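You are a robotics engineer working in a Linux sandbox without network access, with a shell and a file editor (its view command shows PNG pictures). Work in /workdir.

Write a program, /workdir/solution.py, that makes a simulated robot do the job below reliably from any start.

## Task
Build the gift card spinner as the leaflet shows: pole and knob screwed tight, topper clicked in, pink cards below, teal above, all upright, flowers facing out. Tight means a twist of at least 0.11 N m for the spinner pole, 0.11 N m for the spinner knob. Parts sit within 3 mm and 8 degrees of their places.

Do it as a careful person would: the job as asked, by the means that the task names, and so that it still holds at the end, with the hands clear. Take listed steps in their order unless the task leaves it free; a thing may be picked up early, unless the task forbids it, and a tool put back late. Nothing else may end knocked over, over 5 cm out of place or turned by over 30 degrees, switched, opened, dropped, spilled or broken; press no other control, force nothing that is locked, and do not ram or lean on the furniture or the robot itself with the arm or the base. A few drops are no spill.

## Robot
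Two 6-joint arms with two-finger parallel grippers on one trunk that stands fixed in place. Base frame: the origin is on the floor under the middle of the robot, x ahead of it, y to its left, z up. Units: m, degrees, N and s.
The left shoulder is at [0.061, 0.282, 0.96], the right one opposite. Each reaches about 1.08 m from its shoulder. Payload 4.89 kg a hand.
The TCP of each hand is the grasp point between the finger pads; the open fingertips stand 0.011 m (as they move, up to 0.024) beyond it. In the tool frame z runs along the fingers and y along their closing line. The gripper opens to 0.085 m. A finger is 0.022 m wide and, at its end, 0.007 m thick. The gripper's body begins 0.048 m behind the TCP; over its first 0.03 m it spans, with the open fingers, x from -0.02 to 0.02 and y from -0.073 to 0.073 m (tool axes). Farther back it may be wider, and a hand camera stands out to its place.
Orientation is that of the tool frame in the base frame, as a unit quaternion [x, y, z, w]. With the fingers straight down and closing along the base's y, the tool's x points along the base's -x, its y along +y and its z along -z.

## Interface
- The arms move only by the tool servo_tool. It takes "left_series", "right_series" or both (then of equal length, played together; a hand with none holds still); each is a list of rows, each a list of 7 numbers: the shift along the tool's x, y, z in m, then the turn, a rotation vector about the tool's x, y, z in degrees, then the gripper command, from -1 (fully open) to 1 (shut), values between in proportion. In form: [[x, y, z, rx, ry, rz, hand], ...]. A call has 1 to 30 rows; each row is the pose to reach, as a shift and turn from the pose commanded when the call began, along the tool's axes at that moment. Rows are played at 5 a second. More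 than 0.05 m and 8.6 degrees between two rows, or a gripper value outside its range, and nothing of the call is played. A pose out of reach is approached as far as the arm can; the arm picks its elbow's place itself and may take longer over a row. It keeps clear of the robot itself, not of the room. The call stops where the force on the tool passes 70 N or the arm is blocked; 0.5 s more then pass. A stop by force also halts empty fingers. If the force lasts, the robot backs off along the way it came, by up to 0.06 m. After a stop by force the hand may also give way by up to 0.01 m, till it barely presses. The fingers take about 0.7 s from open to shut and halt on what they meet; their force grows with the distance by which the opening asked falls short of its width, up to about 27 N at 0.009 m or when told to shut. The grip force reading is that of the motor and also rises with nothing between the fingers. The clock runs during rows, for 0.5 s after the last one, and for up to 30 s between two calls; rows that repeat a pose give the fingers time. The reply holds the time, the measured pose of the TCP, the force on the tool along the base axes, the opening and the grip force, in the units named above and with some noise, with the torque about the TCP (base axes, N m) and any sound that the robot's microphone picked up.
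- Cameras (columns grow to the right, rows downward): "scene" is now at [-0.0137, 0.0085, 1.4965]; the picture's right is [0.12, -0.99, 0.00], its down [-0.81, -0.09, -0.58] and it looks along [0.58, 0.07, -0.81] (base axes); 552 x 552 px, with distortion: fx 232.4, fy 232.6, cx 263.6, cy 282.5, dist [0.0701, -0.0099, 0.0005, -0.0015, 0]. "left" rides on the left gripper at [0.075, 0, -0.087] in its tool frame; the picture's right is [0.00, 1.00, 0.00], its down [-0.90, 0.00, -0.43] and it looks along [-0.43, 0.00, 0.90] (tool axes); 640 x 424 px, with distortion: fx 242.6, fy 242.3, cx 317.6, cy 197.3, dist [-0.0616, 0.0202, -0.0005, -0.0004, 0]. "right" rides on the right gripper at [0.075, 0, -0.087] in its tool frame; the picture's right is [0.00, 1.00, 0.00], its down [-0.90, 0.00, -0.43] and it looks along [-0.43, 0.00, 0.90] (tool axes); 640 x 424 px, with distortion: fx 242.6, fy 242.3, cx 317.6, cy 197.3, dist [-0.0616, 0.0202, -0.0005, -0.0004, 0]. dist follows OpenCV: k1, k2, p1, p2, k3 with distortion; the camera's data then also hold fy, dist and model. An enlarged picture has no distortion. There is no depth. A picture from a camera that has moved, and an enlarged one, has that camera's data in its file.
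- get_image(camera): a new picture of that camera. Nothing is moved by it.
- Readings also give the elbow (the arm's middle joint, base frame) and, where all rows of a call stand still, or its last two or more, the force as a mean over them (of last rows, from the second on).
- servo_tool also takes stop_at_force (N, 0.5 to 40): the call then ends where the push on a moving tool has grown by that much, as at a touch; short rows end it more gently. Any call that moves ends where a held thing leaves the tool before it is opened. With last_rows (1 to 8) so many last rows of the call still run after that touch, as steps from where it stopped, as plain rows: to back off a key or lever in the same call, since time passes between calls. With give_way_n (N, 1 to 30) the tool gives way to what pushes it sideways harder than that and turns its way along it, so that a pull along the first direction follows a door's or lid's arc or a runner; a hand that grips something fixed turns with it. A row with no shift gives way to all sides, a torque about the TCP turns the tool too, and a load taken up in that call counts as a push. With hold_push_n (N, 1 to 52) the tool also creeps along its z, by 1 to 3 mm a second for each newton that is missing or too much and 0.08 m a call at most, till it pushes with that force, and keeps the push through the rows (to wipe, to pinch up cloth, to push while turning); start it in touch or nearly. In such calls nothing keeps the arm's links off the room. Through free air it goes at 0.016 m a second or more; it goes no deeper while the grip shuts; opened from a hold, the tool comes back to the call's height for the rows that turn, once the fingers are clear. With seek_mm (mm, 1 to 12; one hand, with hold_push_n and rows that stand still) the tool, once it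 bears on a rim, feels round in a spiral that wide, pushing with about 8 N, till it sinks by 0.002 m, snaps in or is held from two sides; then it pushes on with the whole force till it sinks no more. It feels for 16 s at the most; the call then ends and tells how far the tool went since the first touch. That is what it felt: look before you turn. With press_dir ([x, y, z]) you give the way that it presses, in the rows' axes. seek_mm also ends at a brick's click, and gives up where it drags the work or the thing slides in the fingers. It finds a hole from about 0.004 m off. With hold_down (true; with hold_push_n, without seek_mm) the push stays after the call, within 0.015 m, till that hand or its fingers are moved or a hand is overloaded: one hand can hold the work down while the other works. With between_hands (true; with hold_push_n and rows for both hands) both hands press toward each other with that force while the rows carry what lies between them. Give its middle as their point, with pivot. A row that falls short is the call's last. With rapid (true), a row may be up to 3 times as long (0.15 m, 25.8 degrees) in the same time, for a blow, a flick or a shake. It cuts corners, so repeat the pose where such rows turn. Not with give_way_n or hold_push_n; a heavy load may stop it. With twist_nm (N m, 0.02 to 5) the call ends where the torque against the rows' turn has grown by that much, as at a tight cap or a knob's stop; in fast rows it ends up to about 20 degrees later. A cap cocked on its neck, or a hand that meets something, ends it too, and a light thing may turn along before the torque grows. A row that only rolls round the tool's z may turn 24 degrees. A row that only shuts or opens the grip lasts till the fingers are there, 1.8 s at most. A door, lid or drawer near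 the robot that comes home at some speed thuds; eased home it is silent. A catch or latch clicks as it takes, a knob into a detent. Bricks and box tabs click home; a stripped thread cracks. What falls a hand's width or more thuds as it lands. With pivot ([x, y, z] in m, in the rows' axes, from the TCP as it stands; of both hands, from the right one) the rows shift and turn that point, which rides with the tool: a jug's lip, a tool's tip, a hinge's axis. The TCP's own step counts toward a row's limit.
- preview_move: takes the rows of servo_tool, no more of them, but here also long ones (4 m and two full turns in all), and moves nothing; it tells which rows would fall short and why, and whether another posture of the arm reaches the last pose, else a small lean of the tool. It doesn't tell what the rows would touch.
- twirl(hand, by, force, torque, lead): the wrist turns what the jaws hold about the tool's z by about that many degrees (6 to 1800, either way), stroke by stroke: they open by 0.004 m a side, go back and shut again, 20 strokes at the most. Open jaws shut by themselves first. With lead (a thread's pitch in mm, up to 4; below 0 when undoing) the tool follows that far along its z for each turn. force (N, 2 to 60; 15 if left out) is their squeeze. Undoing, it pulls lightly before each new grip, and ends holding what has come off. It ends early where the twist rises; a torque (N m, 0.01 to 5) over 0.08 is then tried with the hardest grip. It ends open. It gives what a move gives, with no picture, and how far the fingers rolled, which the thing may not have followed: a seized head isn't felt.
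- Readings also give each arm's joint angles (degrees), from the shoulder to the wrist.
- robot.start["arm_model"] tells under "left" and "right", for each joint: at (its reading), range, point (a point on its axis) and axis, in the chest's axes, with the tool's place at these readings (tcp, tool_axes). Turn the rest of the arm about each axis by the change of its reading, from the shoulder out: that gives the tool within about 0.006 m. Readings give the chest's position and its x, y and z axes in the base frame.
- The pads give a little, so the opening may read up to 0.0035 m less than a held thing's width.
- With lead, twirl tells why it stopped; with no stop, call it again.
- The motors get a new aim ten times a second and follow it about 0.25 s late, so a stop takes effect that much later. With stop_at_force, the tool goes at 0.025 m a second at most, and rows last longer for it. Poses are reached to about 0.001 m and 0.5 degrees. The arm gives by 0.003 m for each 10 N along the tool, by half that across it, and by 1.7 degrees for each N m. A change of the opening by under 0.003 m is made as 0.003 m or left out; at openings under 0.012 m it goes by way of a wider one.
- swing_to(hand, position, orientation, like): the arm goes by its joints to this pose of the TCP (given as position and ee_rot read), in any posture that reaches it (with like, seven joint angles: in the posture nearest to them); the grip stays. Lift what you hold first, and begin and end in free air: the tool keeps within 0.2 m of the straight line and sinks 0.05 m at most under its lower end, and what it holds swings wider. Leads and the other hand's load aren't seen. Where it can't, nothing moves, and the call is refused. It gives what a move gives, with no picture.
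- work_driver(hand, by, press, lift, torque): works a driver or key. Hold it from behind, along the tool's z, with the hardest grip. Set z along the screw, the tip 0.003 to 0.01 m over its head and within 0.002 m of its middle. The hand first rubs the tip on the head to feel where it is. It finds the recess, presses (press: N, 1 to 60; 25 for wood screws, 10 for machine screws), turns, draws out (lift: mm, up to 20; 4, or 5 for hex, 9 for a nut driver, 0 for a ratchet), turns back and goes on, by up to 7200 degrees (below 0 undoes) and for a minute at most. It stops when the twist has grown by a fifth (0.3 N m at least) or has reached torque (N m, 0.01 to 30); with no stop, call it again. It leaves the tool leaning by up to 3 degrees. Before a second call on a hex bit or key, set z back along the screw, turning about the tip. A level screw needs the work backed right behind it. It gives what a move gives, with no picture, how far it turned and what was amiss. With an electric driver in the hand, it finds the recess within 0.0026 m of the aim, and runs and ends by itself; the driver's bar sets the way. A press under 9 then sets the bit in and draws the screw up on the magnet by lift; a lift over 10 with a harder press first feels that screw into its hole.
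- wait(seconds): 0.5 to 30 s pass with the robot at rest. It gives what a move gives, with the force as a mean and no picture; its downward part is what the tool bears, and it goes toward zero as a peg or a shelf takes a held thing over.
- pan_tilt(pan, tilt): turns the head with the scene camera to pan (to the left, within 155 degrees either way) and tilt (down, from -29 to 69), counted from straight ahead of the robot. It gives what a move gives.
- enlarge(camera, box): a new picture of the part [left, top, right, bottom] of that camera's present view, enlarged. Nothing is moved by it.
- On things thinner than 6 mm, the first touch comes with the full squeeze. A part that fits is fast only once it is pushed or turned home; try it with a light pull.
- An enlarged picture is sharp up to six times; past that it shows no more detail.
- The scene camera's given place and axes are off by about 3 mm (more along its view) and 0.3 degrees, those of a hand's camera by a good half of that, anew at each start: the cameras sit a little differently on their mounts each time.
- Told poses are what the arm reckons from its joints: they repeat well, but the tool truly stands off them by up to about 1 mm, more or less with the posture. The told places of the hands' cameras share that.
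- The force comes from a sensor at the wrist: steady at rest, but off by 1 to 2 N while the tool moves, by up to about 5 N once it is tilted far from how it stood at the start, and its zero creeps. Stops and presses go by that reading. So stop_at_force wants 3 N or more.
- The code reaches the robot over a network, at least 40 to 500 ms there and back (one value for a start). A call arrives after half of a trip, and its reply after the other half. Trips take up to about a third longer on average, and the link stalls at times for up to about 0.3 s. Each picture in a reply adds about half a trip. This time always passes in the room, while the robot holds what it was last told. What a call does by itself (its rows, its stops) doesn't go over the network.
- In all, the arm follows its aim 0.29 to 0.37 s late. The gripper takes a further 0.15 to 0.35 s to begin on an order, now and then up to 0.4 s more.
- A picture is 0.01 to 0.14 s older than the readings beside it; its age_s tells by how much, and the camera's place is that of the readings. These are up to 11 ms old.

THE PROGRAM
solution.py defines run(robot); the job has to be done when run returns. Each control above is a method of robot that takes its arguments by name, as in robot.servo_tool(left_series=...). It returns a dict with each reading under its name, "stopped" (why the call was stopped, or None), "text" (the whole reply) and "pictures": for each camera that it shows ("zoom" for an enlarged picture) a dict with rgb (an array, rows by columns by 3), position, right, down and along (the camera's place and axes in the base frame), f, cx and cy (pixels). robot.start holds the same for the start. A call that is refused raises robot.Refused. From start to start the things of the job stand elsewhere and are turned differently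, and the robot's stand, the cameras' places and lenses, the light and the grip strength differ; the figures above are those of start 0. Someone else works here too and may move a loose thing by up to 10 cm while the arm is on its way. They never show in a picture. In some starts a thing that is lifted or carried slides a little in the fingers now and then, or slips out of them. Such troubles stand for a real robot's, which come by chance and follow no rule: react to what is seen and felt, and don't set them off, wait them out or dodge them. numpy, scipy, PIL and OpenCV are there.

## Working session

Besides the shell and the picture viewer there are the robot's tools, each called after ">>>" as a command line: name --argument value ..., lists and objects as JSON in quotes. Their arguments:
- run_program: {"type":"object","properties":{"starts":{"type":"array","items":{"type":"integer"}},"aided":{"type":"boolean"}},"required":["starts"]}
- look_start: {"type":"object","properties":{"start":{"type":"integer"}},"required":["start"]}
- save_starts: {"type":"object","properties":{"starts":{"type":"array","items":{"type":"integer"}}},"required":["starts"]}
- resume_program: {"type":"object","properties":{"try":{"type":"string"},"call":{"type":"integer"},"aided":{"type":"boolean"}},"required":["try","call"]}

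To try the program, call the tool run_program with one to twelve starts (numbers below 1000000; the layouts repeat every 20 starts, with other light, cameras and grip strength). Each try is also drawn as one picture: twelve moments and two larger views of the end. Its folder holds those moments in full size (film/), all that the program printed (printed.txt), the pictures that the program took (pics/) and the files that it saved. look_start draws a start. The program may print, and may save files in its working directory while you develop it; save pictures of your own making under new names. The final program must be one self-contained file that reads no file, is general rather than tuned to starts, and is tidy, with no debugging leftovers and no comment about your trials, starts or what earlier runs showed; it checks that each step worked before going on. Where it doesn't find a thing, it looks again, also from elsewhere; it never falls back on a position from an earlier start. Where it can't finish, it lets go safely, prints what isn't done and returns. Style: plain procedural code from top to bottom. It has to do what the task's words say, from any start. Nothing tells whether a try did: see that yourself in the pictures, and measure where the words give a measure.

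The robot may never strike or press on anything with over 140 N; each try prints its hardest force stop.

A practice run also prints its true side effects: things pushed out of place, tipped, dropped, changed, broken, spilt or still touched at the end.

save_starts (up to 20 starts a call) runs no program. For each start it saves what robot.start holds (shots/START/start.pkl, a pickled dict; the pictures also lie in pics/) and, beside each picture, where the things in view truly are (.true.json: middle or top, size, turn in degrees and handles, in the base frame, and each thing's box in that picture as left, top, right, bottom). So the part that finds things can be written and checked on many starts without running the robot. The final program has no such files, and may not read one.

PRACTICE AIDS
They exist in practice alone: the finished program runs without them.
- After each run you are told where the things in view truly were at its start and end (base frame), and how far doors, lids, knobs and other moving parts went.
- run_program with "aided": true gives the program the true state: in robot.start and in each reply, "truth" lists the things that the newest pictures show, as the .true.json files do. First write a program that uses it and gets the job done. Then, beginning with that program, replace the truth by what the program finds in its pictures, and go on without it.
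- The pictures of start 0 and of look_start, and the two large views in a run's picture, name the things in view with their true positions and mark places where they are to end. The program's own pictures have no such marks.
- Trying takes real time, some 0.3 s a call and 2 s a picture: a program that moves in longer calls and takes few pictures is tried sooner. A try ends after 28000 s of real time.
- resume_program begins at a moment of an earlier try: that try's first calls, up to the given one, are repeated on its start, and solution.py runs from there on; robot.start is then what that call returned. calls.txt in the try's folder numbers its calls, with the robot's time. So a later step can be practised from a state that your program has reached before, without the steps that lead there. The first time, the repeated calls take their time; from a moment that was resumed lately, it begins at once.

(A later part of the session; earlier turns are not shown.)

```bash
cd /workdir && cat src/i_handle.py src/j_job.py dev/log.py dev/mkresume.sh dev/show.py dev/lib.py
```

```text
# ---------------------------------------------------------------- handling

def find_closely(hand, thing, reach, swing):
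    """Measures a loose thing anew in a close picture, which it gives."""
    view = look_at(hand, thing)
    if measure([thing], [view], level_freedoms(thing["kind"], thing["pose"], reach, swing)) < SEEN:
        forget(thing)
        raise Trouble(f"the {thing['kind']} is not where it was")
    return view


def pick_up(way):
    """Tells whether it took the thing; it does not if the thing turns out to lie the other way round."""
    thing, hand, grip = way["thing"], way["hand"], way["grip"]
    kind, width = thing["kind"], GRIPS[thing["kind"]][1]
    rise = rise_over(kind, thing["pose"], thing["pose"] @ grip)
    set_opening(hand, width + SLACK)
    travel(hand, raised(thing["pose"] @ grip, rise))
    if put_right_way_round(thing, find_closely(hand, thing, 0.012, 15)):
        return False
    glide(hand, raised(thing["pose"] @ grip, rise))
    touch = creep(hand, thing["pose"] @ grip)
    find_closely(hand, thing, 0.005, 6)
    miss = inverse(thing["pose"] @ grip) @ tool_of(hand)
    if np.linalg.norm(miss[:3, 3]) > 0.005:
        raise Trouble(f"the fingers do not get round the {kind}: {touch}")
    if np.linalg.norm(miss[:3, 3]) > 0.0012:
        creep(hand, thing["pose"] @ grip)
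    set_opening(hand, max(width - 0.012, 0))
    if not -0.005 < width_of(hand) - width < 0.003:
        raise Trouble(f"the jaws read {width_of(hand):.3f} m on the {kind}")
    tool, pose = tool_of(hand), thing["pose"]
    skew = 0 if spins(kind, pose) else wrap(heading(tool[:3, 1]) - heading(pose[:3, 1]), 90)
    held = inverse(tool) @ moved(pose, apply(pose, GRIPS[kind][0] * Z), twist(Z, skew))
    thing.update(state="held", hand=hand, held=frame(held[:3, 3] * [1, 0, 1], held[:3, :3]))
    draw_out(hand)
    return True


def draw_out(hand):
    """Raises the hand straight up till it and its load are clear of what is round them."""
    for rise in np.arange(0.02, 0.1, 0.01):
        tool = raised(tool_of(hand), rise)
        if clearance(hand, tool, width_of(hand), obstacles(), load_of(hand)) > 0.006 or not reaches(hand, tool, 0.003):
            break
    glide(hand, tool, 0.008)


def check_hold(thing, view):
    """Measures how the thing sits in the fingers, where it may have slid."""
    tool = tool_of(thing["hand"])
    freedoms = [shift(tool[:3, 0], 0.008), shift(tool[:3, 2], 0.008), twist(tool[:3, 1], 12)]
    if measure([thing], [view], freedoms) < 0.8 * SEEN:
        raise Trouble(f"the {thing['kind']} is not seen in the fingers")
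    thing["held"] = inverse(tool) @ thing["pose"]


def tier_of(carousel):
    return [carousel] + [thing for thing in STATE["things"] if thing.get("host") is carousel and thing["kind"] in CARDS]


def sight_spinner(view):
    """Measures where the spinner's axis is, and how its topmost carousel is turned."""
    built = things_that_are("built")
    carousels = sorted(things_that_are("built", "carousel"), key=lambda thing: -thing["pose"][2, 3])
    measure(built, [view], [shift(X, 0.008), shift(Y, 0.008)])
    if carousels:
        measure(tier_of(carousels[0]), [view], [twist(Z, 30)])
    if measure(built, [view], [shift(X, 0.002), shift(Y, 0.002)]) < 0.8 * SEEN:
        raise Trouble("the spinner is not where it was")


def goal_of(way):
    """The tool's pose that puts the thing, as it sits in the fingers now, at its goal."""
    return (way["host"]["pose"] if way["host"] else np.eye(4)) @ way["seat"] @ inverse(way["thing"]["held"])


def bring_over(way):
    """Carries the thing over its goal and lines it up by what the camera shows."""
    thing, hand = way["thing"], way["hand"]
    travel(hand, raised(goal_of(way), way["rise"]))
    for _ in range(3):
        check_hold(thing, look_at(hand, thing))
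        if way["host"]:
            sight_spinner(look_at(hand, *things_that_are("built")))
        step = inverse(tool_of(hand)) @ raised(goal_of(way), way["rise"])
        glide(hand, raised(goal_of(way), way["rise"]), 0.01)
        if np.linalg.norm(step[:3, 3]) < 0.004:
            break


def slide_in(way):
    """Lowers the part onto its seat, and feels for the opening where it bears on a rim."""
    hand, kind = way["hand"], way["thing"]["kind"]
    goal = raised(goal_of(way), FITTINGS[kind][1])
    for _ in range(3):
        creep(hand, frame([*tool_of(hand)[:2, 3], goal[2, 3] - 0.002], goal[:3, :3]), 4)
        if tool_of(hand)[2, 3] < goal[2, 3] + 0.0025:
            return
        play(hand, [tool_of(hand)] * 3, hold_push_n=8, seek_mm=3, press_dir=(-tool_of(hand)[2, :3]).tolist())
    if tool_of(hand)[2, 3] > goal[2, 3] + 0.0025:
        raise Trouble(f"the {kind} does not go in")


def let_go(thing):
    hand, kind = thing["hand"], thing["kind"]
    thing.update(state="loose", pose=tool_of(hand) @ thing["held"])
    set_opening(hand, GRIPS[kind][1] + SLACK)
    glide(hand, within_reach(hand, raised(tool_of(hand), rise_over(kind, thing["pose"], tool_of(hand))), 0), 0.012)


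def screw_tight(hand):
    for _ in range(5):
        stopped = call("twirl", hand=hand, by=1800, force=20, torque=0.2, lead=1.25)["stopped"]
        STATE[hand]["opening"] = width_of(hand)
        if stopped:
            return "torque" in stopped
    return False


def press_home(hand, topper):
    """Presses on the sign's top edge with the shut fingertips."""
    top, yaw = apply(topper["pose"], 0.055 * Z), heading(topper["pose"][:3, 0])
    tool = min((tool_pose(top + finger_tip(0) * Z, yaw + half) for half in (0, 180)),
               key=lambda tool: abs(arm_shape(hand, tool)[2]))
    travel(hand, raised(tool, 0.02))
    set_opening(hand, 0)
    creep(hand, raised(tool, -0.004))
    play(hand, [tool_of(hand)] * 15, hold_push_n=35)
    glide(hand, raised(tool, 0.03), 0.012)


def height_off_seat(hand, thing, pose):
    """Looks at the spinner and tells how far the part stands over its seat; None if it is not seen there."""
    sight_spinner(look_at(hand, thing, *things_that_are("built")))
    thing["pose"] = pose()
    freedoms = [shift(Z, 0.015)] + [shift(thing["pose"][:3, 0], 0.002), twist(thing["pose"][:3, 1], 5)] * (thing["kind"] in CARDS)
    seat = thing["pose"][2, 3]
    return thing["pose"][2, 3] - seat if measure([thing], [look_at(hand, thing)], freedoms) > 0.8 * SEEN else None


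def carry(way):
    """Takes the thing to its goal. Tells whether it is now built in."""
    thing, hand, host = way["thing"], way["hand"], way["host"]
    kind = thing["kind"]
    if thing["state"] != "held" and not pick_up(way):
        return False
    bring_over(way)
    if not host:
        creep(hand, raised(goal_of(way), -0.004), 4)
        if tool_of(hand)[2, 3] > goal_of(way)[2, 3] + 0.005:
            raise Trouble(f"the {kind} meets something over the table")
        let_go(thing)
        thing["pose"] = way["seat"]
        return False
    slide_in(way)
    tight = screw_tight(hand) if kind in ("pole", "knob") else True
    let_go(thing)
    if kind == "topper":
        press_home(hand, thing)
    height = height_off_seat(hand, thing, lambda: host["pose"] @ way["seat"])
    if height is None:
        forget(thing)
        raise Trouble(f"the {kind} is not seen on the spinner")
    if abs(height) > 0.002 or not tight:
        raise Trouble(f"the {kind} is not home: it stands {1000 * height:.0f} mm over its seat")
    thing.update(state="built", host=host, pose=host["pose"] @ way["seat"])
    return True


# ---------------------------------------------------------------- the job

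ORDER = ["ring", "carousel", "pole"] + ["pink"] * 4 + ["carousel", "knob"] + ["teal"] * 4 + ["topper"]
SEATS = {"ring": 0.016, "carousel": 0.028, "pole": 0.063, "knob": 0.178}


def set_up_foot():
    """One step toward a foot that stands where both arms reach round it. Tells whether it stands there."""
    foot = next(thing for thing in STATE["things"] if thing["kind"] == "foot")
    spot, in_way = place_for_foot(foot)
    goals = [(None, resting("foot", STANCES["foot"][0], spot, yaw)) for yaw in range(0, 360, 30)]
    held = things_that_are("held")
    if foot["state"] == "loose" and apart(spot, foot["pose"][:3, 3]) < 0.004 and not in_way and not held:
        foot["state"] = "built"
        return True
    thing = (held + in_way + [foot])[0]
    way = best_way(foot, grips_for(foot), goals) if thing is foot else {"cost": np.inf}
    carry(way if way["cost"] < np.inf else way_to_table(thing, reserved=[(MODELS["foot"], goals[0][1])]))
    return False


def seats_for(kind):
    """The goals for the next part of a kind, in one list for each place that is still empty."""
    foot, carousels = things_that_are("built", "foot")[0], things_that_are("built", "carousel")
    top = max(carousels, key=lambda thing: thing["pose"][2, 3], default=None)
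    if kind in CARDS:
        return [[(top, raised(pocket, 0.004))] for pocket in POCKETS
                if all(apart(apply(top["pose"], pocket[:3, 3]), card["pose"][:3, 3]) > 0.02 for card in tier_of(top))]
    if kind == "topper" or kind == "carousel" and top:
        height = 0.0565 if kind == "topper" else 0.115
        return [[(top, frame(height * Z, turn(Z, yaw))) for yaw in range(0, 360, 90)]]
    return [[(foot, frame(SEATS[kind] * Z, turn(Z, yaw))) for yaw in range(0, 360, 30)]]


def add_part(kind):
    """One step toward the next part: into its place if one grip does that, else onto a handier spot.
    Of several places, it fills first the one that the fewest parts can reach. Tells whether the part is in."""
    things, places = things_that_are("held") or things_that_are("loose", kind), seats_for(kind)
    grips = [grips_for(thing) for thing in things]
    ways = [[best_way(thing, its, goals) for thing, its in zip(things, grips)] for goals in places]
    ways = [[way for way in row if way["cost"] < np.inf] for row in ways]
    if any(ways):
        return carry(cheapest(min(filter(None, ways), key=lambda row: sum(way["cost"] < 12 for way in row))))
    return carry(way_to_table(max(zip(things, grips), key=lambda pair: len(pair[1]))[0], sum(places, [])))


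def back_off():
    """After a mishap: finds out what the hands still hold, and raises them."""
    for hand in HANDS:
        for thing in things_that_are("held"):
            if thing["hand"] == hand and abs(width_of(hand) - GRIPS[thing["kind"]][1]) > 0.006:
                forget(thing)
        if not load_of(hand) and STATE[hand]["opening"] < width_of(hand) + 0.002:
            set_opening(hand, width_of(hand) + SLACK)
        if tool_of(hand)[2, 3] < 1.05:
            draw_out(hand)


def keep_at(step, *arguments):
    """Repeats a step till it tells that it is done."""
    reason = "it takes too many moves"
    for _ in range(10):
        try:
            take_stock()
            if step(*arguments):
                return
        except Trouble as trouble:
            reason = str(trouble)
            print("Trying again:", reason)
            back_off()
    raise Trouble(reason)


def run(robot):
    begin(robot)
    try:
        get_bearings()
        keep_at(set_up_foot)
        for kind in ORDER:
            keep_at(add_part, kind)
        print("The spinner is built.")
    except (Trouble, robot.Refused) as trouble:
        print("Not done:", ", ".join(ORDER[max(len(things_that_are("built")) - 1, 0):]), "-", trouble)
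    for hand in HANDS:
        travel(hand, parking(hand))


# ================= dev logging
import json as _json, time as _time, traceback as _tb, pickle as _pickle
np.set_printoptions(precision=4, suppress=True, linewidth=200)
_LOG = {'n': 0, 'v': 0, 't0': _time.time(), 'truth': {}}
_NAMES = {'spinner foot':'foot','bearing ring':'ring','card carousel':'carousel','spinner pole':'pole','spinner knob':'knob','price topper':'topper','gift card pack':'card','sign block':'block'}
def log(*a):
    with open('log.txt', 'a') as f:
        print('[%d %.0fs]' % (_LOG['n'], STATE['reading'].get('time_s', 0) if STATE else 0), *a, file=f)
def brief(p): 
    y, pi = tool_angles(p); return '(%.4f %.4f %.4f y%.1f p%.1f)' % (*p[:3, 3], y, pi)
def tb(p): return '(%.4f %.4f %.4f x%.1f t%.1f/%.0f)' % (*p[:3, 3], heading(p[:3, 0]), np.degrees(np.arccos(np.clip(p[2, 2], -1, 1))), heading(p[:3, 2]))
def mm(v): return '[' + ' '.join('%.1f' % (1000 * x) for x in v) + ']'
_call = call
def call(control, **kw):
    _LOG['n'] += 1
    r = _call(control, **kw)
    _LOG['last'] = r
    extra = [l for l in r['text'].split('\n') if not l.startswith(('left_', 'right_', 'chest', 'head', 'time_s')) and 'joints allow' not in l and l.strip()]
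    if control != 'enlarge' and (r['stopped'] or extra): log('   reply', control, [e[:230] for e in extra] or r['stopped'], {k: v for k, v in r.items() if 'sound' in k} or '')
    return r
_look = look
def look(hand, points=None):
    v = _look(hand, points); r = _LOG['last']
    d = {k: np.array(x).tolist() for k, x in r['pictures']['zoom'].items() if k not in ('rgb', 'model')}
    d['read'] = {k: x for k, x in STATE['reading'].items() if k.startswith(('left_', 'right_', 'time'))}
    d.update(truth=r.get('truth'), side=hand, correction=STATE[hand]['correction'].tolist(), table=np.array(STATE[hand]['table colour']).tolist(), call=_LOG['n'])
    _LOG['v'] += 1; v['n'] = _LOG['n']; v['truth'] = r.get('truth') or []
    _json.dump(d, open('v%03d.json' % _LOG['n'], 'w'))
    return v
def _things(): return [dict(kind=t['kind'], pose=t['pose'].tolist(), state=t['state']) for t in STATE['things']]
_fit = fit
def fit(shape, pose, views, freedoms, others=(), **kw):
    q, m = _fit(shape, pose, views, freedoms, others, **kw)
    _LOG['fit'] = (pose, q, m)
    return q, m
_measure = measure
def measure(things, views, freedoms):
    before = _things()
    m = _measure(things, views, freedoms); p, q, _ = _LOG['fit']
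    t = things[0]; d = inverse(p) @ q; move = (q - p)[:3, 3]
    if t['state'] == 'held': move = tool_of(t['hand'])[:3, :3].T @ move
    tr = [x for x in views[0]['truth'] if _NAMES.get(x['name']) == ('card' if t['kind'] in CARDS else t['kind'])]
    mid = middle_of(t['kind'], q); tr = min(tr, key=lambda x: np.linalg.norm(x['centre'] - mid)) if tr else None
    log('  fit', t['state'], t['kind'] + '+%d' % (len(things) - 1) * (len(things) > 1), 'v%d' % views[0]['n'], tb(q), 'd', mm(move), '%.1fdeg' % np.degrees(Rotation.from_matrix(d[:3, :3]).magnitude()), 'mark %.2f' % m,
        'true%s t%d' % (mm(tr['centre'] - mid), tr['tilt']) if tr else '')
    with open('fits.jsonl', 'a') as f: print(_json.dumps(dict(views=[v['n'] for v in views], which=[i for i, x in enumerate(STATE['things']) if among(x, things)], first=[x is t for x in STATE['things']].index(True), before=before, slots=np.array(STATE['slots']).tolist(), motion=(q @ inverse(p)).tolist(), mark=m, freedoms=np.array(freedoms).tolist())), file=f)
    return m
_search = search
def search(kind, views, *a, **kw):
    f = _search(kind, views, *a, **kw)
    tr = {tuple(x['centre']) for v in views for x in v['truth'] if _NAMES.get(x['name']) == ('card' if kind in CARDS else kind)}
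    err = lambda x: '%.0f' % (1000 * min(np.linalg.norm(c - middle_of(kind, x['pose'])) for c in tr)) if tr else ''
    log('  search', kind, [v.get('n') for v in views], [(np.round(middle_of(kind, x['pose']), 3).tolist(), round(float(x['mark']), 2), err(x)) for x in f[:COUNTS[kind] + 1]])
    return f
_me = mounting_error
def mounting_error(views, places):
    M, rest = _me(views, places)
    log('  mount', np.round(M[:3, 3] * 1000, 2), np.round(np.degrees(cv2.Rodrigues(M[:3, :3])[0].ravel()), 2), 'rest %.2f' % (rest * 1000))
    return M, rest
_play = play
def play(hand, poses, **options):
    s = _play(hand, poses, **options)
    if options: log('  play', {k: v for k, v in options.items() if k != 'press_dir'}, 'off', mm((tool_of(hand) - poses[-1])[:3, 3]), 'F', STATE['reading'][hand + '_contact_force'], 'M', STATE['reading'][hand + '_moment'])
    return s
_set_opening = set_opening
def set_opening(hand, opening):
    _set_opening(hand, opening)
    if opening < width_of(hand) - .003: log('  grip %.4f' % width_of(hand), STATE['reading'][hand + '_gripper_force'], 'F', STATE['reading'][hand + '_contact_force'])
_carry = carry
def carry(way):
    t = way['thing']
    log('CARRY', t['kind'], t['state'], way['hand'], brief(t['pose'] @ way['grip']), '->', 'SPINNER' if way['host'] else 'table', brief(way['tool']), 'cost %.1f' % way['cost'])
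    return _carry(way)
_prw = put_right_way_round
def put_right_way_round(thing, view):
    extra = np.round(seam_strengths(thing['pose'], view), 3) if thing['kind'] == 'knob' else np.round(flower_on(thing['pose'], view), 3) if thing['kind'] in CARDS else ''
    r = _prw(thing, view)
    if r or len(extra): log('  way round', r, extra)
    return r
_take_stock = take_stock
def take_stock():
    _pickle.dump({k: ({a: b for a, b in v.items() if a != 'pictures'} if k == 'reading' else v) for k, v in STATE.items() if k != 'robot'}, open('s%03d.pkl' % _LOG['n'], 'wb'))
    _take_stock()
_back_off = back_off
def back_off():
    log('TROUBLE', _tb.format_exc().strip().split('\n')[-1]); _LOG['troubles'] = _LOG.get('troubles', 0) + 1
    if _LOG['troubles'] > MOST_TROUBLES: raise RuntimeError('dev: too many troubles')
    _back_off()
MOST_TROUBLES = 5
_run = run
def run(robot):
    try: _run(robot)
    except Exception:
        log(_tb.format_exc()); print('EXC', _tb.format_exc().strip().split('\n')[-1])
    log('END built', len(things_that_are('built')), 'real %.0f' % (_time.time() - _LOG['t0']))
#!/bin/sh
# mkresume.sh RUN CALL [extra.py]
cd /workdir
python - "$1" "$2" <<'P' > dev/_resume.py
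import sys,base64,zlib
b=base64.b64encode(zlib.compress(open('runs/%s/s%03d.pkl'%(sys.argv[1],int(sys.argv[2])),'rb').read())).decode()
print(f'''
import base64 as _b64, zlib as _zlib
def begin(robot):
    STATE.update(_pickle.loads(_zlib.decompress(_b64.b64decode("{b}")))); STATE.update(robot=robot, reading=robot.start if "left_position" in robot.start else STATE["reading"]); _LOG['n'] = {int(sys.argv[2])}
    _LOG['skip'] = len(things_that_are("built"))
def get_bearings(): pass
_keep_at = keep_at
def keep_at(*a):
    _LOG['skip'] -= 1
    if _LOG['skip'] < 0: _keep_at(*a)
''')
P
./build.sh dev "dev/_resume.py $3"
# show.py run n n n ... : the views with the fits made on them
exec(open('/workdir/dev/lib.py').read())
ims=[]
for a in sys.argv[1:]:
    if '_' in a: run='runs/'+a; F=fits_of(run); continue
    n=int(a); v=view_of(run,n); last={}
    for f in F:
        if n in f['views']:
            for i in f['which']: last[i]=(f['before'][i]['kind'],np.array(f['motion'])@np.array(f['before'][i]['pose']))
    im=np.ascontiguousarray(draw(v,list(last.values()),2,None,1.25)); cv2.putText(im,f'{run[9:]} {n}',(5,40),0,1.3,(255,255,255),3); ims.append(im)
c=min(3,len(ims)) if len(ims)!=4 else 2
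sheet(ims,'m.png',c,(600,440) if c>2 else (860,600))
import glob, json, sys, time
from PIL import Image
for _f in sorted(glob.glob('/workdir/src/*.py')):
    exec(compile(open(_f).read(), _f, 'exec'))
np.set_printoptions(precision=4, suppress=True, linewidth=160)
NAMES={'spinner foot':'foot','bearing ring':'ring','card carousel':'carousel','spinner pole':'pole','spinner knob':'knob','price topper':'topper','gift card pack':'card','slotted card holder':'holder'}
def load(path, hand=None, table=None):
    d=json.load(open(path+'.json')); d['rgb']=np.array(Image.open(path+'.png').convert('RGB'))
    if 'read' in d:
        r=d['read']
        hand=hand or min(HANDS,key=lambda h:np.linalg.norm(np.array(r[h+'_position'])-d['position']))
        tool=frame(r[hand+'_position'],Rotation.from_quat(r[hand+'_ee_rot']).as_matrix()); w=r[hand+'_grip_width']
    else: tool=frame([0,0,5]); w=.085
    v=make_view(d,tool,w,table); v['rgb']=d['rgb']; v['truth']=d.get('truth') or []; v['name']=path; v['side']=hand; v['w']=w
    return v
def tpose(t, kind=None):
    kind=kind or NAMES[t['name']]; c=np.array(t['centre']); yaw=t['yaw']
    if kind in('card','pink','teal'): return frame([c[0],c[1],c[2]-.038],turn(Z,yaw-90))
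    if kind=='holder': return frame([c[0],c[1],TABLE],turn(Z,yaw-90))
    if t['tilt']<10: return frame([c[0],c[1],t['foot_top_z'][0]],turn(Z,yaw))
    if kind=='knob': R=turn(Z,yaw+180)@turn(Y,90); return frame(c-R@[0,0,.018],R)
    if kind=='topper': R=turn(Z,yaw-90)@turn(Y,96); return frame(c-R@[0,0,.0275],R)
def draw(v, items, sc=2, crop=None, gain=1.0):
    im=np.clip(v['rgb'].astype(np.float32)*gain,0,255).astype(np.uint8)
    im=cv2.resize(im,None,fx=sc,fy=sc,interpolation=cv2.INTER_CUBIC); allp=[]
    for kind,pose in items:
        e=outline(MODELS[kind],pose,v,[(MODELS[k]['solids'],p) for k,p in items if p is not pose])
        if not len(e['points']): continue
        p=(project(v,e['points'])+.5)*sc-.5; allp.append(p)
        for q,r in zip(p,e['rim']): cv2.circle(im,(int(round(q[0])),int(round(q[1]))),2,(0,255,0) if r else (255,255,0),-1)
    if crop and allp:
        p=np.vstack(allp); lo=np.maximum(p.min(0)-crop,0).astype(int); hi=(p.max(0)+crop).astype(int); im=im[lo[1]:hi[1],lo[0]:hi[0]]
    return im[::-1,::-1]
def sheet(ims, out, cols=3, size=(640,480)):
    W=np.zeros((size[1]*((len(ims)+cols-1)//cols),size[0]*cols,3),np.uint8)
    for k,i in enumerate(ims):
        s=min(size[0]/i.shape[1],size[1]/i.shape[0]); i=cv2.resize(np.ascontiguousarray(i),None,fx=s,fy=s,interpolation=cv2.INTER_AREA if s<1 else cv2.INTER_CUBIC)[:size[1],:size[0]]
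        W[(k//cols)*size[1]:(k//cols)*size[1]+i.shape[0],(k%cols)*size[0]:(k%cols)*size[0]+i.shape[1]]=i
    Image.fromarray(W).save(out)
def view_of(run, n):
    d=json.load(open(f'{run}/v{n:03d}.json'))
    cand=sorted(glob.glob(f'{run}/pics/*_zoom.json')); vs=sorted(glob.glob(f'{run}/v*.json'))
    f=cand[vs.index(f'{run}/v{n:03d}.json')-len(vs)]
    d['rgb']=np.array(Image.open(f[:-4]+'png').convert('RGB')); r=d['read']; h=d['side']
    tool=frame(r[h+'_position'],Rotation.from_quat(r[h+'_ee_rot']).as_matrix())
    v=make_view(d,tool,min(r[h+'_grip_width'],.085),np.float32(d['table'])); aim(v,v['told']@np.array(d['correction']))
    v.update(rgb=d['rgb'],truth=d.get('truth') or [],side=h,n=n,w=r[h+'_grip_width']); return v
def fits_of(run):
    F=[json.loads(l) for l in open(run+'/fits.jsonl')]
    for f in F: f.update({k:np.array(f[k]) for k in('pose','start','motion') if k in f})
    return F
```

```bash
cd /workdir/runs && for s in 0 8 3; do echo "== $s"; grep -v "search\|mount" 012_start$s/log.txt | cut -c1-190 | head -48; done
```

```text
== 0
[56 122s] CARRY foot loose left (0.8747 0.0773 0.8002 y-30.0 p10.0) -> table (0.7001 0.0341 0.8002 y-30.0 p10.0) cost 2.0
[61 149s]   fit loose foot v61 (0.8762 0.0766 0.7400 x0.0 t0.0/0) d [-0.3 0.3 0.0] 0.0deg mark 0.70 true[-0.2 -0.6 -3.0] t0
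[63 156s]   play {'stop_at_force': 5} off [-0.3 -0.1 -0.2] F [-0.4, 0.8, -0.1] M [-0.11, -0.04, 0.02]
[64 156s]   fit loose foot v64 (0.8762 0.0765 0.7400 x0.0 t0.0/0) d [0.0 -0.1 0.0] 0.0deg mark 0.69 true[-0.2 -0.5 -3.0] t0
[65 158s]   grip 0.0096 26.7 F [-0.6, 0.9, 0.1]
[68 164s]   fit held foot v68 (0.7015 0.0339 0.7684 x-0.3 t1.4/153) d [0.1 0.0 1.0] 1.2deg mark 0.55 true[0.4 -0.4 -1.4] t0
[70 170s]    reply servo_tool ["stopped in row 13 (left hand): the force on the tool changed by as much as was asked; the commanded pose now lies on the row's line, as far along as the tool 
[70 170s]   play {'stop_at_force': 4} off [-0.1 -0.4 3.1] F [-1.0, 0.6, -7.6] M [-0.06, -0.07, 0.03]
[72 174s] CARRY ring loose left (0.5978 0.1591 0.7670 y0.0 p0.0) -> SPINNER (0.7020 0.0330 0.7830 y-30.0 p0.0) cost 4.4
[75 181s]   fit loose ring v75 (0.5978 0.1594 0.7400 x0.0 t0.0/0) d [-0.0 0.3 0.0] 0.0deg mark 0.60 true[-0.8 -0.4 0.0] t0
[77 186s]   play {'stop_at_force': 5} off [-0.3 0.4 0.5] F [-0.1, 0.6, 0.3] M [-0.09, -0.03, 0.01]
[78 186s]   fit loose ring v78 (0.5978 0.1596 0.7400 x0.0 t0.0/0) d [0.1 0.2 0.0] 0.0deg mark 0.55 true[-0.8 -0.6 0.0] t0
[79 188s]   grip 0.0300 26.8 F [0.2, 0.5, 0.7]
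[82 194s]   fit held ring v82 (0.6995 0.0356 0.8310 x-29.7 t7.2/-31) d [3.9 -0.0 -4.1] 7.2deg mark 0.38 true[2.8 -1.2 -3.9] t0
[83 194s]   fit built foot v83 (0.7025 0.0332 0.7400 x0.0 t0.0/0) d [0.5 0.2 0.0] 0.0deg mark 0.67 true[-0.5 -0.2 -3.0] t0
[83 194s]   fit built foot v83 (0.7025 0.0332 0.7400 x0.0 t0.0/0) d [0.0 0.0 0.0] 0.0deg mark 0.67 true[-0.5 -0.2 -3.0] t0
[85 198s]    reply servo_tool ["stopped in row 5 (left hand): the force on the tool changed by as much as was asked; the commanded pose now lies on the row's line, as far along as the tool g
[85 198s]   play {'stop_at_force': 4} off [0.2 -0.2 65.7] F [0.2, 0.3, 0.7] M [-0.06, 0.01, 0.03]
[86 205s]    reply servo_tool ['the left tool went since the first touch: [-0.0028, 0.0002, -0.0157]', 'stopped in row 3 (left hand): it sank and bears again, or is held from two sides; the 
[86 205s]   play {'hold_push_n': 8, 'seek_mm': 3} off [-3.1 0.2 -16.0] F [-1.6, 1.4, 0.1] M [-0.08, -0.05, 0.03]
[87 206s]    reply servo_tool ["stopped in row 3 (left hand): the force on the tool changed by as much as was asked; the commanded pose now lies on the row's line, as far along as the tool g
[87 206s]   play {'stop_at_force': 4} off [0.1 0.1 50.1] F [-1.1, 0.9, 0.4] M [-0.09, -0.14, 0.02]
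[88 213s]    reply servo_tool ['the left tool went since the first touch: [-0.0006, 0.0006, -0.0449]', 'stopped in row 3 (left hand): it sank and bears again, or is held from two sides; the 
[88 213s]   play {'hold_push_n': 8, 'seek_mm': 3} off [-0.5 0.8 -45.0] F [-0.3, 0.6, 1.2] M [-0.07, -0.04, 0.03]
[89 214s]    reply servo_tool ["stopped in row 3 (left hand): the force on the tool changed by as much as was asked; the commanded pose now lies on the row's line, as far along as the tool g
[89 214s]   play {'stop_at_force': 4} off [-0.1 -0.1 5.1] F [-0.4, 0.3, 1.5] M [-0.06, -0.07, 0.03]
[90 220s]    reply servo_tool ['the left tool went since the first touch: [-0.001, -0.0002, -0.0003]', 'stopped in row 3 (left hand): it sank and bears again, or is held from two sides; the 
[90 220s]   play {'hold_push_n': 8, 'seek_mm': 3} off [-0.7 -0.4 -0.4] F [-1.7, 0.4, 1.7] M [-0.06, 0.0, 0.02]
[90 220s] TROUBLE <run_path>.Trouble: the ring does not go in
[92 226s] TROUBLE <run_path>.Trouble: no hand can take the ring anywhere
[94 229s] TROUBLE <run_path>.Trouble: no hand can take the ring anywhere
[96 232s] TROUBLE <run_path>.Trouble: no hand can take the ring anywhere
[98 236s] TROUBLE <run_path>.Trouble: no hand can take the ring anywhere
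[100 239s] TROUBLE <run_path>.Trouble: no hand can take the ring anywhere
[100 239s] Traceback (most recent call last):
  File "solution.py", line 1319, in keep_at
    if step(*arguments):
       ~~~~^^^^^^^^^^^^
  File "solution.py", line 1298, in add_part
    return carry(way_to_table(max(zip(things, grips), key=lambda pair: len(pair[1]))[0], sum(places, [])))
                 ~~~~~~~~~~~~^^^^^^^^^^^^^^^^^^^^^^^^^^^^^^^^^^^^^^^^^^^^^^^^^^^^^^^^^^^^^^^^^^^^^^^^^^^^
  File "solution.py", line 1065, in way_to_table
    raise Trouble(f"no hand can take the {thing['kind']} anywhere")
<run_path>.Trouble: no hand can take the ring anywhere

During handling of the above exception, another exception occurred:

Traceback (most recent call last):
== 8
[57 115s] CARRY ring loose left (0.5201 0.0468 0.7670 y-30.0 p0.0) -> SPINNER (0.7151 0.0200 0.7830 y-30.0 p0.0) cost 4.4
[62 140s]   fit loose ring v62 (0.5204 0.0476 0.7400 x0.0 t0.0/0) d [0.2 0.8 0.0] 0.0deg mark 0.63 true[-0.4 -0.6 0.0] t0
[64 145s]   play {'stop_at_force': 5} off [0.8 0.2 0.2] F [0.1, -0.3, 1.0] M [0.05, 0.0, 0.01]
[65 145s]   fit loose ring v65 (0.5202 0.0480 0.7400 x0.0 t0.0/0) d [-0.2 0.4 0.0] 0.0deg mark 0.58 true[-0.2 -1.0 0.0] t0
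[66 147s]   grip 0.0276 22.9 F [-0.1, -0.1, 1.2]
[69 153s]   fit held ring v69 (0.7131 0.0221 0.8314 x0.1 t5.9/-29) d [2.6 0.0 -3.8] 6.4deg mark 0.46 true[2.4 -0.8 -3.3] t0
[70 153s]   fit built foot v70 (0.7159 0.0204 0.7400 x0.0 t0.0/0) d [0.8 0.4 0.0] 0.0deg mark 0.70 true[-0.9 -0.4 -3.0] t0
[70 153s]   fit built foot v70 (0.7159 0.0204 0.7400 x0.0 t0.0/0) d [0.0 0.0 0.0] 0.0deg mark 0.70 true[-0.9 -0.4 -3.0] t0
[72 155s]   fit held ring v72 (0.7143 0.0208 0.8279 x0.0 t1.9/-26) d [0.9 -0.0 -1.3] 1.6deg mark 0.51 true[3.6 -1.7 -4.9] t6
[73 155s]   fit built foot v73 (0.7157 0.0204 0.7400 x0.0 t0.0/0) d [-0.2 0.1 0.0] 0.0deg mark 0.71 true[-0.7 -0.4 -3.0] t0
[73 155s]   fit built foot v73 (0.7157 0.0204 0.7400 x0.0 t0.0/0) d [0.0 0.0 0.0] 0.0deg mark 0.71 true[-0.7 -0.4 -3.0] t0
[75 159s]    reply servo_tool ["stopped in row 5 (left hand): the force on the tool changed by as much as was asked; the commanded pose now lies on the row's line, as far along as the tool g
[75 159s]   play {'stop_at_force': 4} off [-0.4 -0.2 66.5] F [0.9, 0.4, 1.7] M [-0.06, 0.14, 0.0]
[76 165s]    reply servo_tool ['the left tool went since the first touch: [-0.0031, 0.001, -0.0269]', 'stopped in row 3 (left hand): it sank and bears again, or is held from two sides; the c
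[76 165s]   play {'hold_push_n': 8, 'seek_mm': 3} off [-3.0 1.2 -27.3] F [0.9, 0.0, -0.3] M [-0.03, 0.14, 0.0]
[77 166s]    reply servo_tool ["stopped in row 3 (left hand): the force on the tool changed by as much as was asked; the commanded pose now lies on the row's line, as far along as the tool g
[77 166s]   play {'stop_at_force': 4} off [-0.3 0.1 39.1] F [0.7, -0.1, 0.1] M [0.03, 0.11, 0.02]
[78 175s]    reply servo_tool ['the left tool went since the first touch: [0.0005, -0.0002, -0.0226]', 'stopped in row 3 (left hand): it sank and bears again, or is held from two sides; the 
[78 175s]   play {'hold_push_n': 8, 'seek_mm': 3} off [0.3 -0.2 -22.8] F [0.6, -0.3, 0.9] M [0.02, 0.08, 0.02]
[79 177s]    reply servo_tool ["stopped in row 3 (left hand): the force on the tool changed by as much as was asked; the commanded pose now lies on the row's line, as far along as the tool g
[79 177s]   play {'stop_at_force': 4} off [0.0 0.3 15.3] F [1.2, -0.1, 0.1] M [0.02, 0.18, 0.01]
[80 180s]    reply servo_tool ['the left tool went since the first touch: [0.0, 0.0, -0.0066]', 'stopped in row 3 (left hand): it sank and bears again, or is held from two sides; the command
[80 180s]   play {'hold_push_n': 8, 'seek_mm': 3} off [0.0 -0.2 -7.5] F [0.0, -0.3, 1.3] M [0.05, 0.04, 0.04]
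[80 180s] TROUBLE <run_path>.Trouble: the ring does not go in
[82 184s] TROUBLE <run_path>.Trouble: no hand can take the ring anywhere
[84 187s] TROUBLE <run_path>.Trouble: no hand can take the ring anywhere
[86 190s] TROUBLE <run_path>.Trouble: no hand can take the ring anywhere
[88 193s] TROUBLE <run_path>.Trouble: no hand can take the ring anywhere
[90 196s] TROUBLE <run_path>.Trouble: no hand can take the ring anywhere
[90 196s] Traceback (most recent call last):
  File "solution.py", line 1319, in keep_at
    if step(*arguments):
       ~~~~^^^^^^^^^^^^
  File "solution.py", line 1298, in add_part
    return carry(way_to_table(max(zip(things, grips), key=lambda pair: len(pair[1]))[0], sum(places, [])))
                 ~~~~~~~~~~~~^^^^^^^^^^^^^^^^^^^^^^^^^^^^^^^^^^^^^^^^^^^^^^^^^^^^^^^^^^^^^^^^^^^^^^^^^^^^
  File "solution.py", line 1065, in way_to_table
    raise Trouble(f"no hand can take the {thing['kind']} anywhere")
<run_path>.Trouble: no hand can take the ring anywhere

During handling of the above exception, another exception occurred:

Traceback (most recent call last):
  File "solution.py", line 1433, in run
    try: _run(robot)
         ~~~~^^^^^^^
  File "solution.py", line 1334, in run
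    keep_at(add_part, kind)
== 3
[57 114s] CARRY carousel loose right (0.6701 -0.0548 0.7789 y56.4 p0.0) -> table (0.6390 -0.1740 0.7789 y0.0 p0.0) cost 1.4
[60 132s]   fit loose carousel v60 (0.6707 -0.0540 0.7400 x56.2 t0.0/0) d [0.6 0.7 0.0] 0.2deg mark 0.56 true[-1.7 1.0 0.0] t0
[62 137s]   play {'stop_at_force': 5} off [0.1 0.1 -0.0] F [0.1, -0.5, 0.4] M [0.07, 0.05, -0.01]
[63 137s]   fit loose carousel v63 (0.6706 -0.0538 0.7400 x56.2 t0.0/0) d [-0.1 0.2 0.0] 0.0deg mark 0.54 true[-1.6 0.8 0.0] t0
[64 139s]   grip 0.0240 44.0 F [0.4, -0.3, 0.3]
[67 145s]   fit held carousel v67 (0.6422 -0.1741 0.7677 x0.2 t1.0/-178) d [-2.9 -0.0 2.7] 1.1deg mark 0.39 true[-2.9 0.1 2.3] t0
[69 150s]   play {'stop_at_force': 4} off [0.4 -0.3 1.2] F [-0.1, -0.2, 2.0] M [-0.03, -0.09, -0.02]
[71 153s] CARRY foot loose right (0.8725 -0.0657 0.8002 y30.0 p10.0) -> table (0.7271 -0.0131 0.8002 y30.0 p10.0) cost 2.0
[74 159s]   fit loose foot v74 (0.8740 -0.0642 0.7400 x0.0 t0.0/0) d [-0.3 0.4 0.0] 0.0deg mark 0.63 true[-1.0 1.2 -3.0] t0
[76 166s]   play {'stop_at_force': 5} off [-0.0 -0.0 0.3] F [-0.1, -0.1, 0.6] M [-0.02, 0.0, -0.02]
[77 166s]   fit loose foot v77 (0.8740 -0.0642 0.7400 x0.0 t0.0/0) d [0.0 0.0 0.0] 0.0deg mark 0.63 true[-1.0 1.2 -3.0] t0
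[78 168s]   grip 0.0100 43.5 F [-0.8, 2.0, 0.5]
[81 173s]   fit held foot v81 (0.7300 -0.0116 0.7671 x-0.1 t4.3/-150) d [-0.9 0.0 3.4] 4.3deg mark 0.44 true[0.6 1.1 1.0] t0
[83 175s]   fit held foot v83 (0.7293 -0.0114 0.7697 x-0.0 t1.9/-151) d [-0.5 -0.0 1.0] 1.7deg mark 0.41 true[1.9 1.0 1.3] t4
[85 180s]    reply servo_tool ["stopped in row 13 (right hand): the force on the tool changed by as much as was asked; the commanded pose now lies on the row's line, as far along as the tool
[85 180s]   play {'stop_at_force': 4} off [0.4 -0.0 2.0] F [0.1, 0.1, -9.6] M [-0.03, 0.03, 0.01]
[87 184s] CARRY ring loose left (0.9516 0.2011 0.7668 y0.0 p10.0) -> table (0.6370 0.2400 0.7668 y0.0 p10.0) cost 6.6
[93 204s]   fit loose ring v93 (0.9541 0.2009 0.7400 x0.0 t0.0/0) d [0.5 -0.3 0.0] 0.0deg mark 0.60 true[-0.1 0.1 0.0] t0
[95 208s]   play {'stop_at_force': 5} off [-0.1 0.3 -0.1] F [0.4, 0.2, 1.1] M [-0.02, 0.09, 0.01]
[96 208s]   fit loose ring v96 (0.9541 0.2009 0.7400 x0.0 t0.0/0) d [-0.0 -0.0 0.0] 0.0deg mark 0.33 true[-0.1 0.1 0.0] t0
[96 208s] TROUBLE <run_path>.Trouble: the ring is not where it was
[124 264s] CARRY ring loose left (0.9516 0.2010 0.7668 y0.0 p10.0) -> table (0.6370 0.2400 0.7668 y0.0 p10.0) cost 6.6
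[129 281s]   fit loose ring v129 (0.9542 0.2009 0.7400 x0.0 t0.0/0) d [0.6 -0.1 0.0] 0.0deg mark 0.57 true[-0.2 0.1 0.0] t0
[131 286s]   play {'stop_at_force': 5} off [0.7 -0.1 0.0] F [0.4, 0.5, 0.8] M [-0.07, 0.1, 0.0]
[132 286s]   fit loose ring v132 (0.9541 0.2007 0.7400 x0.0 t0.0/0) d [-0.0 -0.2 0.0] 0.0deg mark 0.32 true[-0.1 0.3 0.0] t0
[132 286s] TROUBLE <run_path>.Trouble: the ring is not where it was
[160 340s] CARRY ring loose left (0.9516 0.2009 0.7668 y0.0 p10.0) -> table (0.6370 0.2400 0.7668 y0.0 p10.0) cost 6.6
[165 357s]   fit loose ring v165 (0.9540 0.2009 0.7400 x0.0 t0.0/0) d [0.4 -0.1 0.0] 0.0deg mark 0.58 true[-0.0 0.1 0.0] t0
[167 361s]   play {'stop_at_force': 5} off [-0.1 -0.7 0.3] F [0.4, 0.1, 0.6] M [0.0, 0.09, 0.0]
[168 361s]   fit loose ring v168 (0.9540 0.2007 0.7400 x0.0 t0.0/0) d [-0.1 -0.2 0.0] 0.0deg mark 0.31 true[0.0 0.3 0.0] t0
[168 361s] TROUBLE <run_path>.Trouble: the ring is not where it was
[196 416s] CARRY ring loose left (0.9517 0.2012 0.7668 y0.0 p10.0) -> table (0.6370 0.2400 0.7668 y0.0 p10.0) cost 6.6
[201 433s]   fit loose ring v201 (0.9541 0.2009 0.7400 x0.0 t0.0/0) d [0.4 -0.3 0.0] 0.0deg mark 0.66 true[-0.1 0.1 0.0] t0
[203 437s]   play {'stop_at_force': 5} off [0.3 -0.2 -0.4] F [0.6, 0.1, 0.7] M [0.02, 0.12, 0.0]
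[204 437s]   fit loose ring v204 (0.9543 0.2008 0.7400 x0.0 t0.0/0) d [0.3 -0.1 0.0] 0.0deg mark 0.31 true[-0.3 0.2 0.0] t0
[204 437s] TROUBLE <run_path>.Trouble: the ring is not where it was
[232 491s] CARRY ring loose left (0.9515 0.2013 0.7668 y0.0 p10.0) -> table (0.6370 0.2400 0.7668 y0.0 p10.0) cost 6.6
[237 509s]   fit loose ring v237 (0.9541 0.2008 0.7400 x0.0 t0.0/0) d [0.6 -0.4 0.0] 0.0deg mark 0.55 true[-0.1 0.2 0.0] t0
[239 513s]   play {'stop_at_force': 5} off [0.1 -0.3 0.7] F [0.7, 0.2, 0.9] M [-0.01, 0.14, 0.0]
[240 513s]   fit loose ring v240 (0.9538 0.2007 0.7400 x0.0 t0.0/0) d [-0.3 -0.2 0.0] 0.0deg mark 0.32 true[0.2 0.3 0.0] t0
[240 513s] TROUBLE <run_path>.Trouble: the ring is not where it was
[268 567s] CARRY ring loose left (0.9515 0.2011 0.7668 y0.0 p10.0) -> table (0.6370 0.2400 0.7668 y0.0 p10.0) cost 6.6
[273 585s]   fit loose ring v273 (0.9538 0.2008 0.7400 x0.0 t0.0/0) d [0.3 -0.4 0.0] 0.0deg mark 0.68 true[0.2 0.2 0.0] t0
[275 589s]   play {'stop_at_force': 5} off [0.2 -0.2 -0.2] F [0.4, 0.1, 0.9] M [0.0, 0.08, 0.01]
[276 589s]   fit loose ring v276 (0.9540 0.2010 0.7400 x0.0 t0.0/0) d [0.2 0.2 0.0] 0.0deg mark 0.31 true[-0.0 0.0 0.0] t0
[276 589s] TROUBLE <run_path>.Trouble: the ring is not where it was
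[276 589s] Traceback (most recent call last):
  File "solution.py", line 1319, in keep_at
```

```bash
cd /workdir && python dev/show.py 012_start0 78 82 012_start8 69 012_start3 96 67 81
```

```text
(no output)
```

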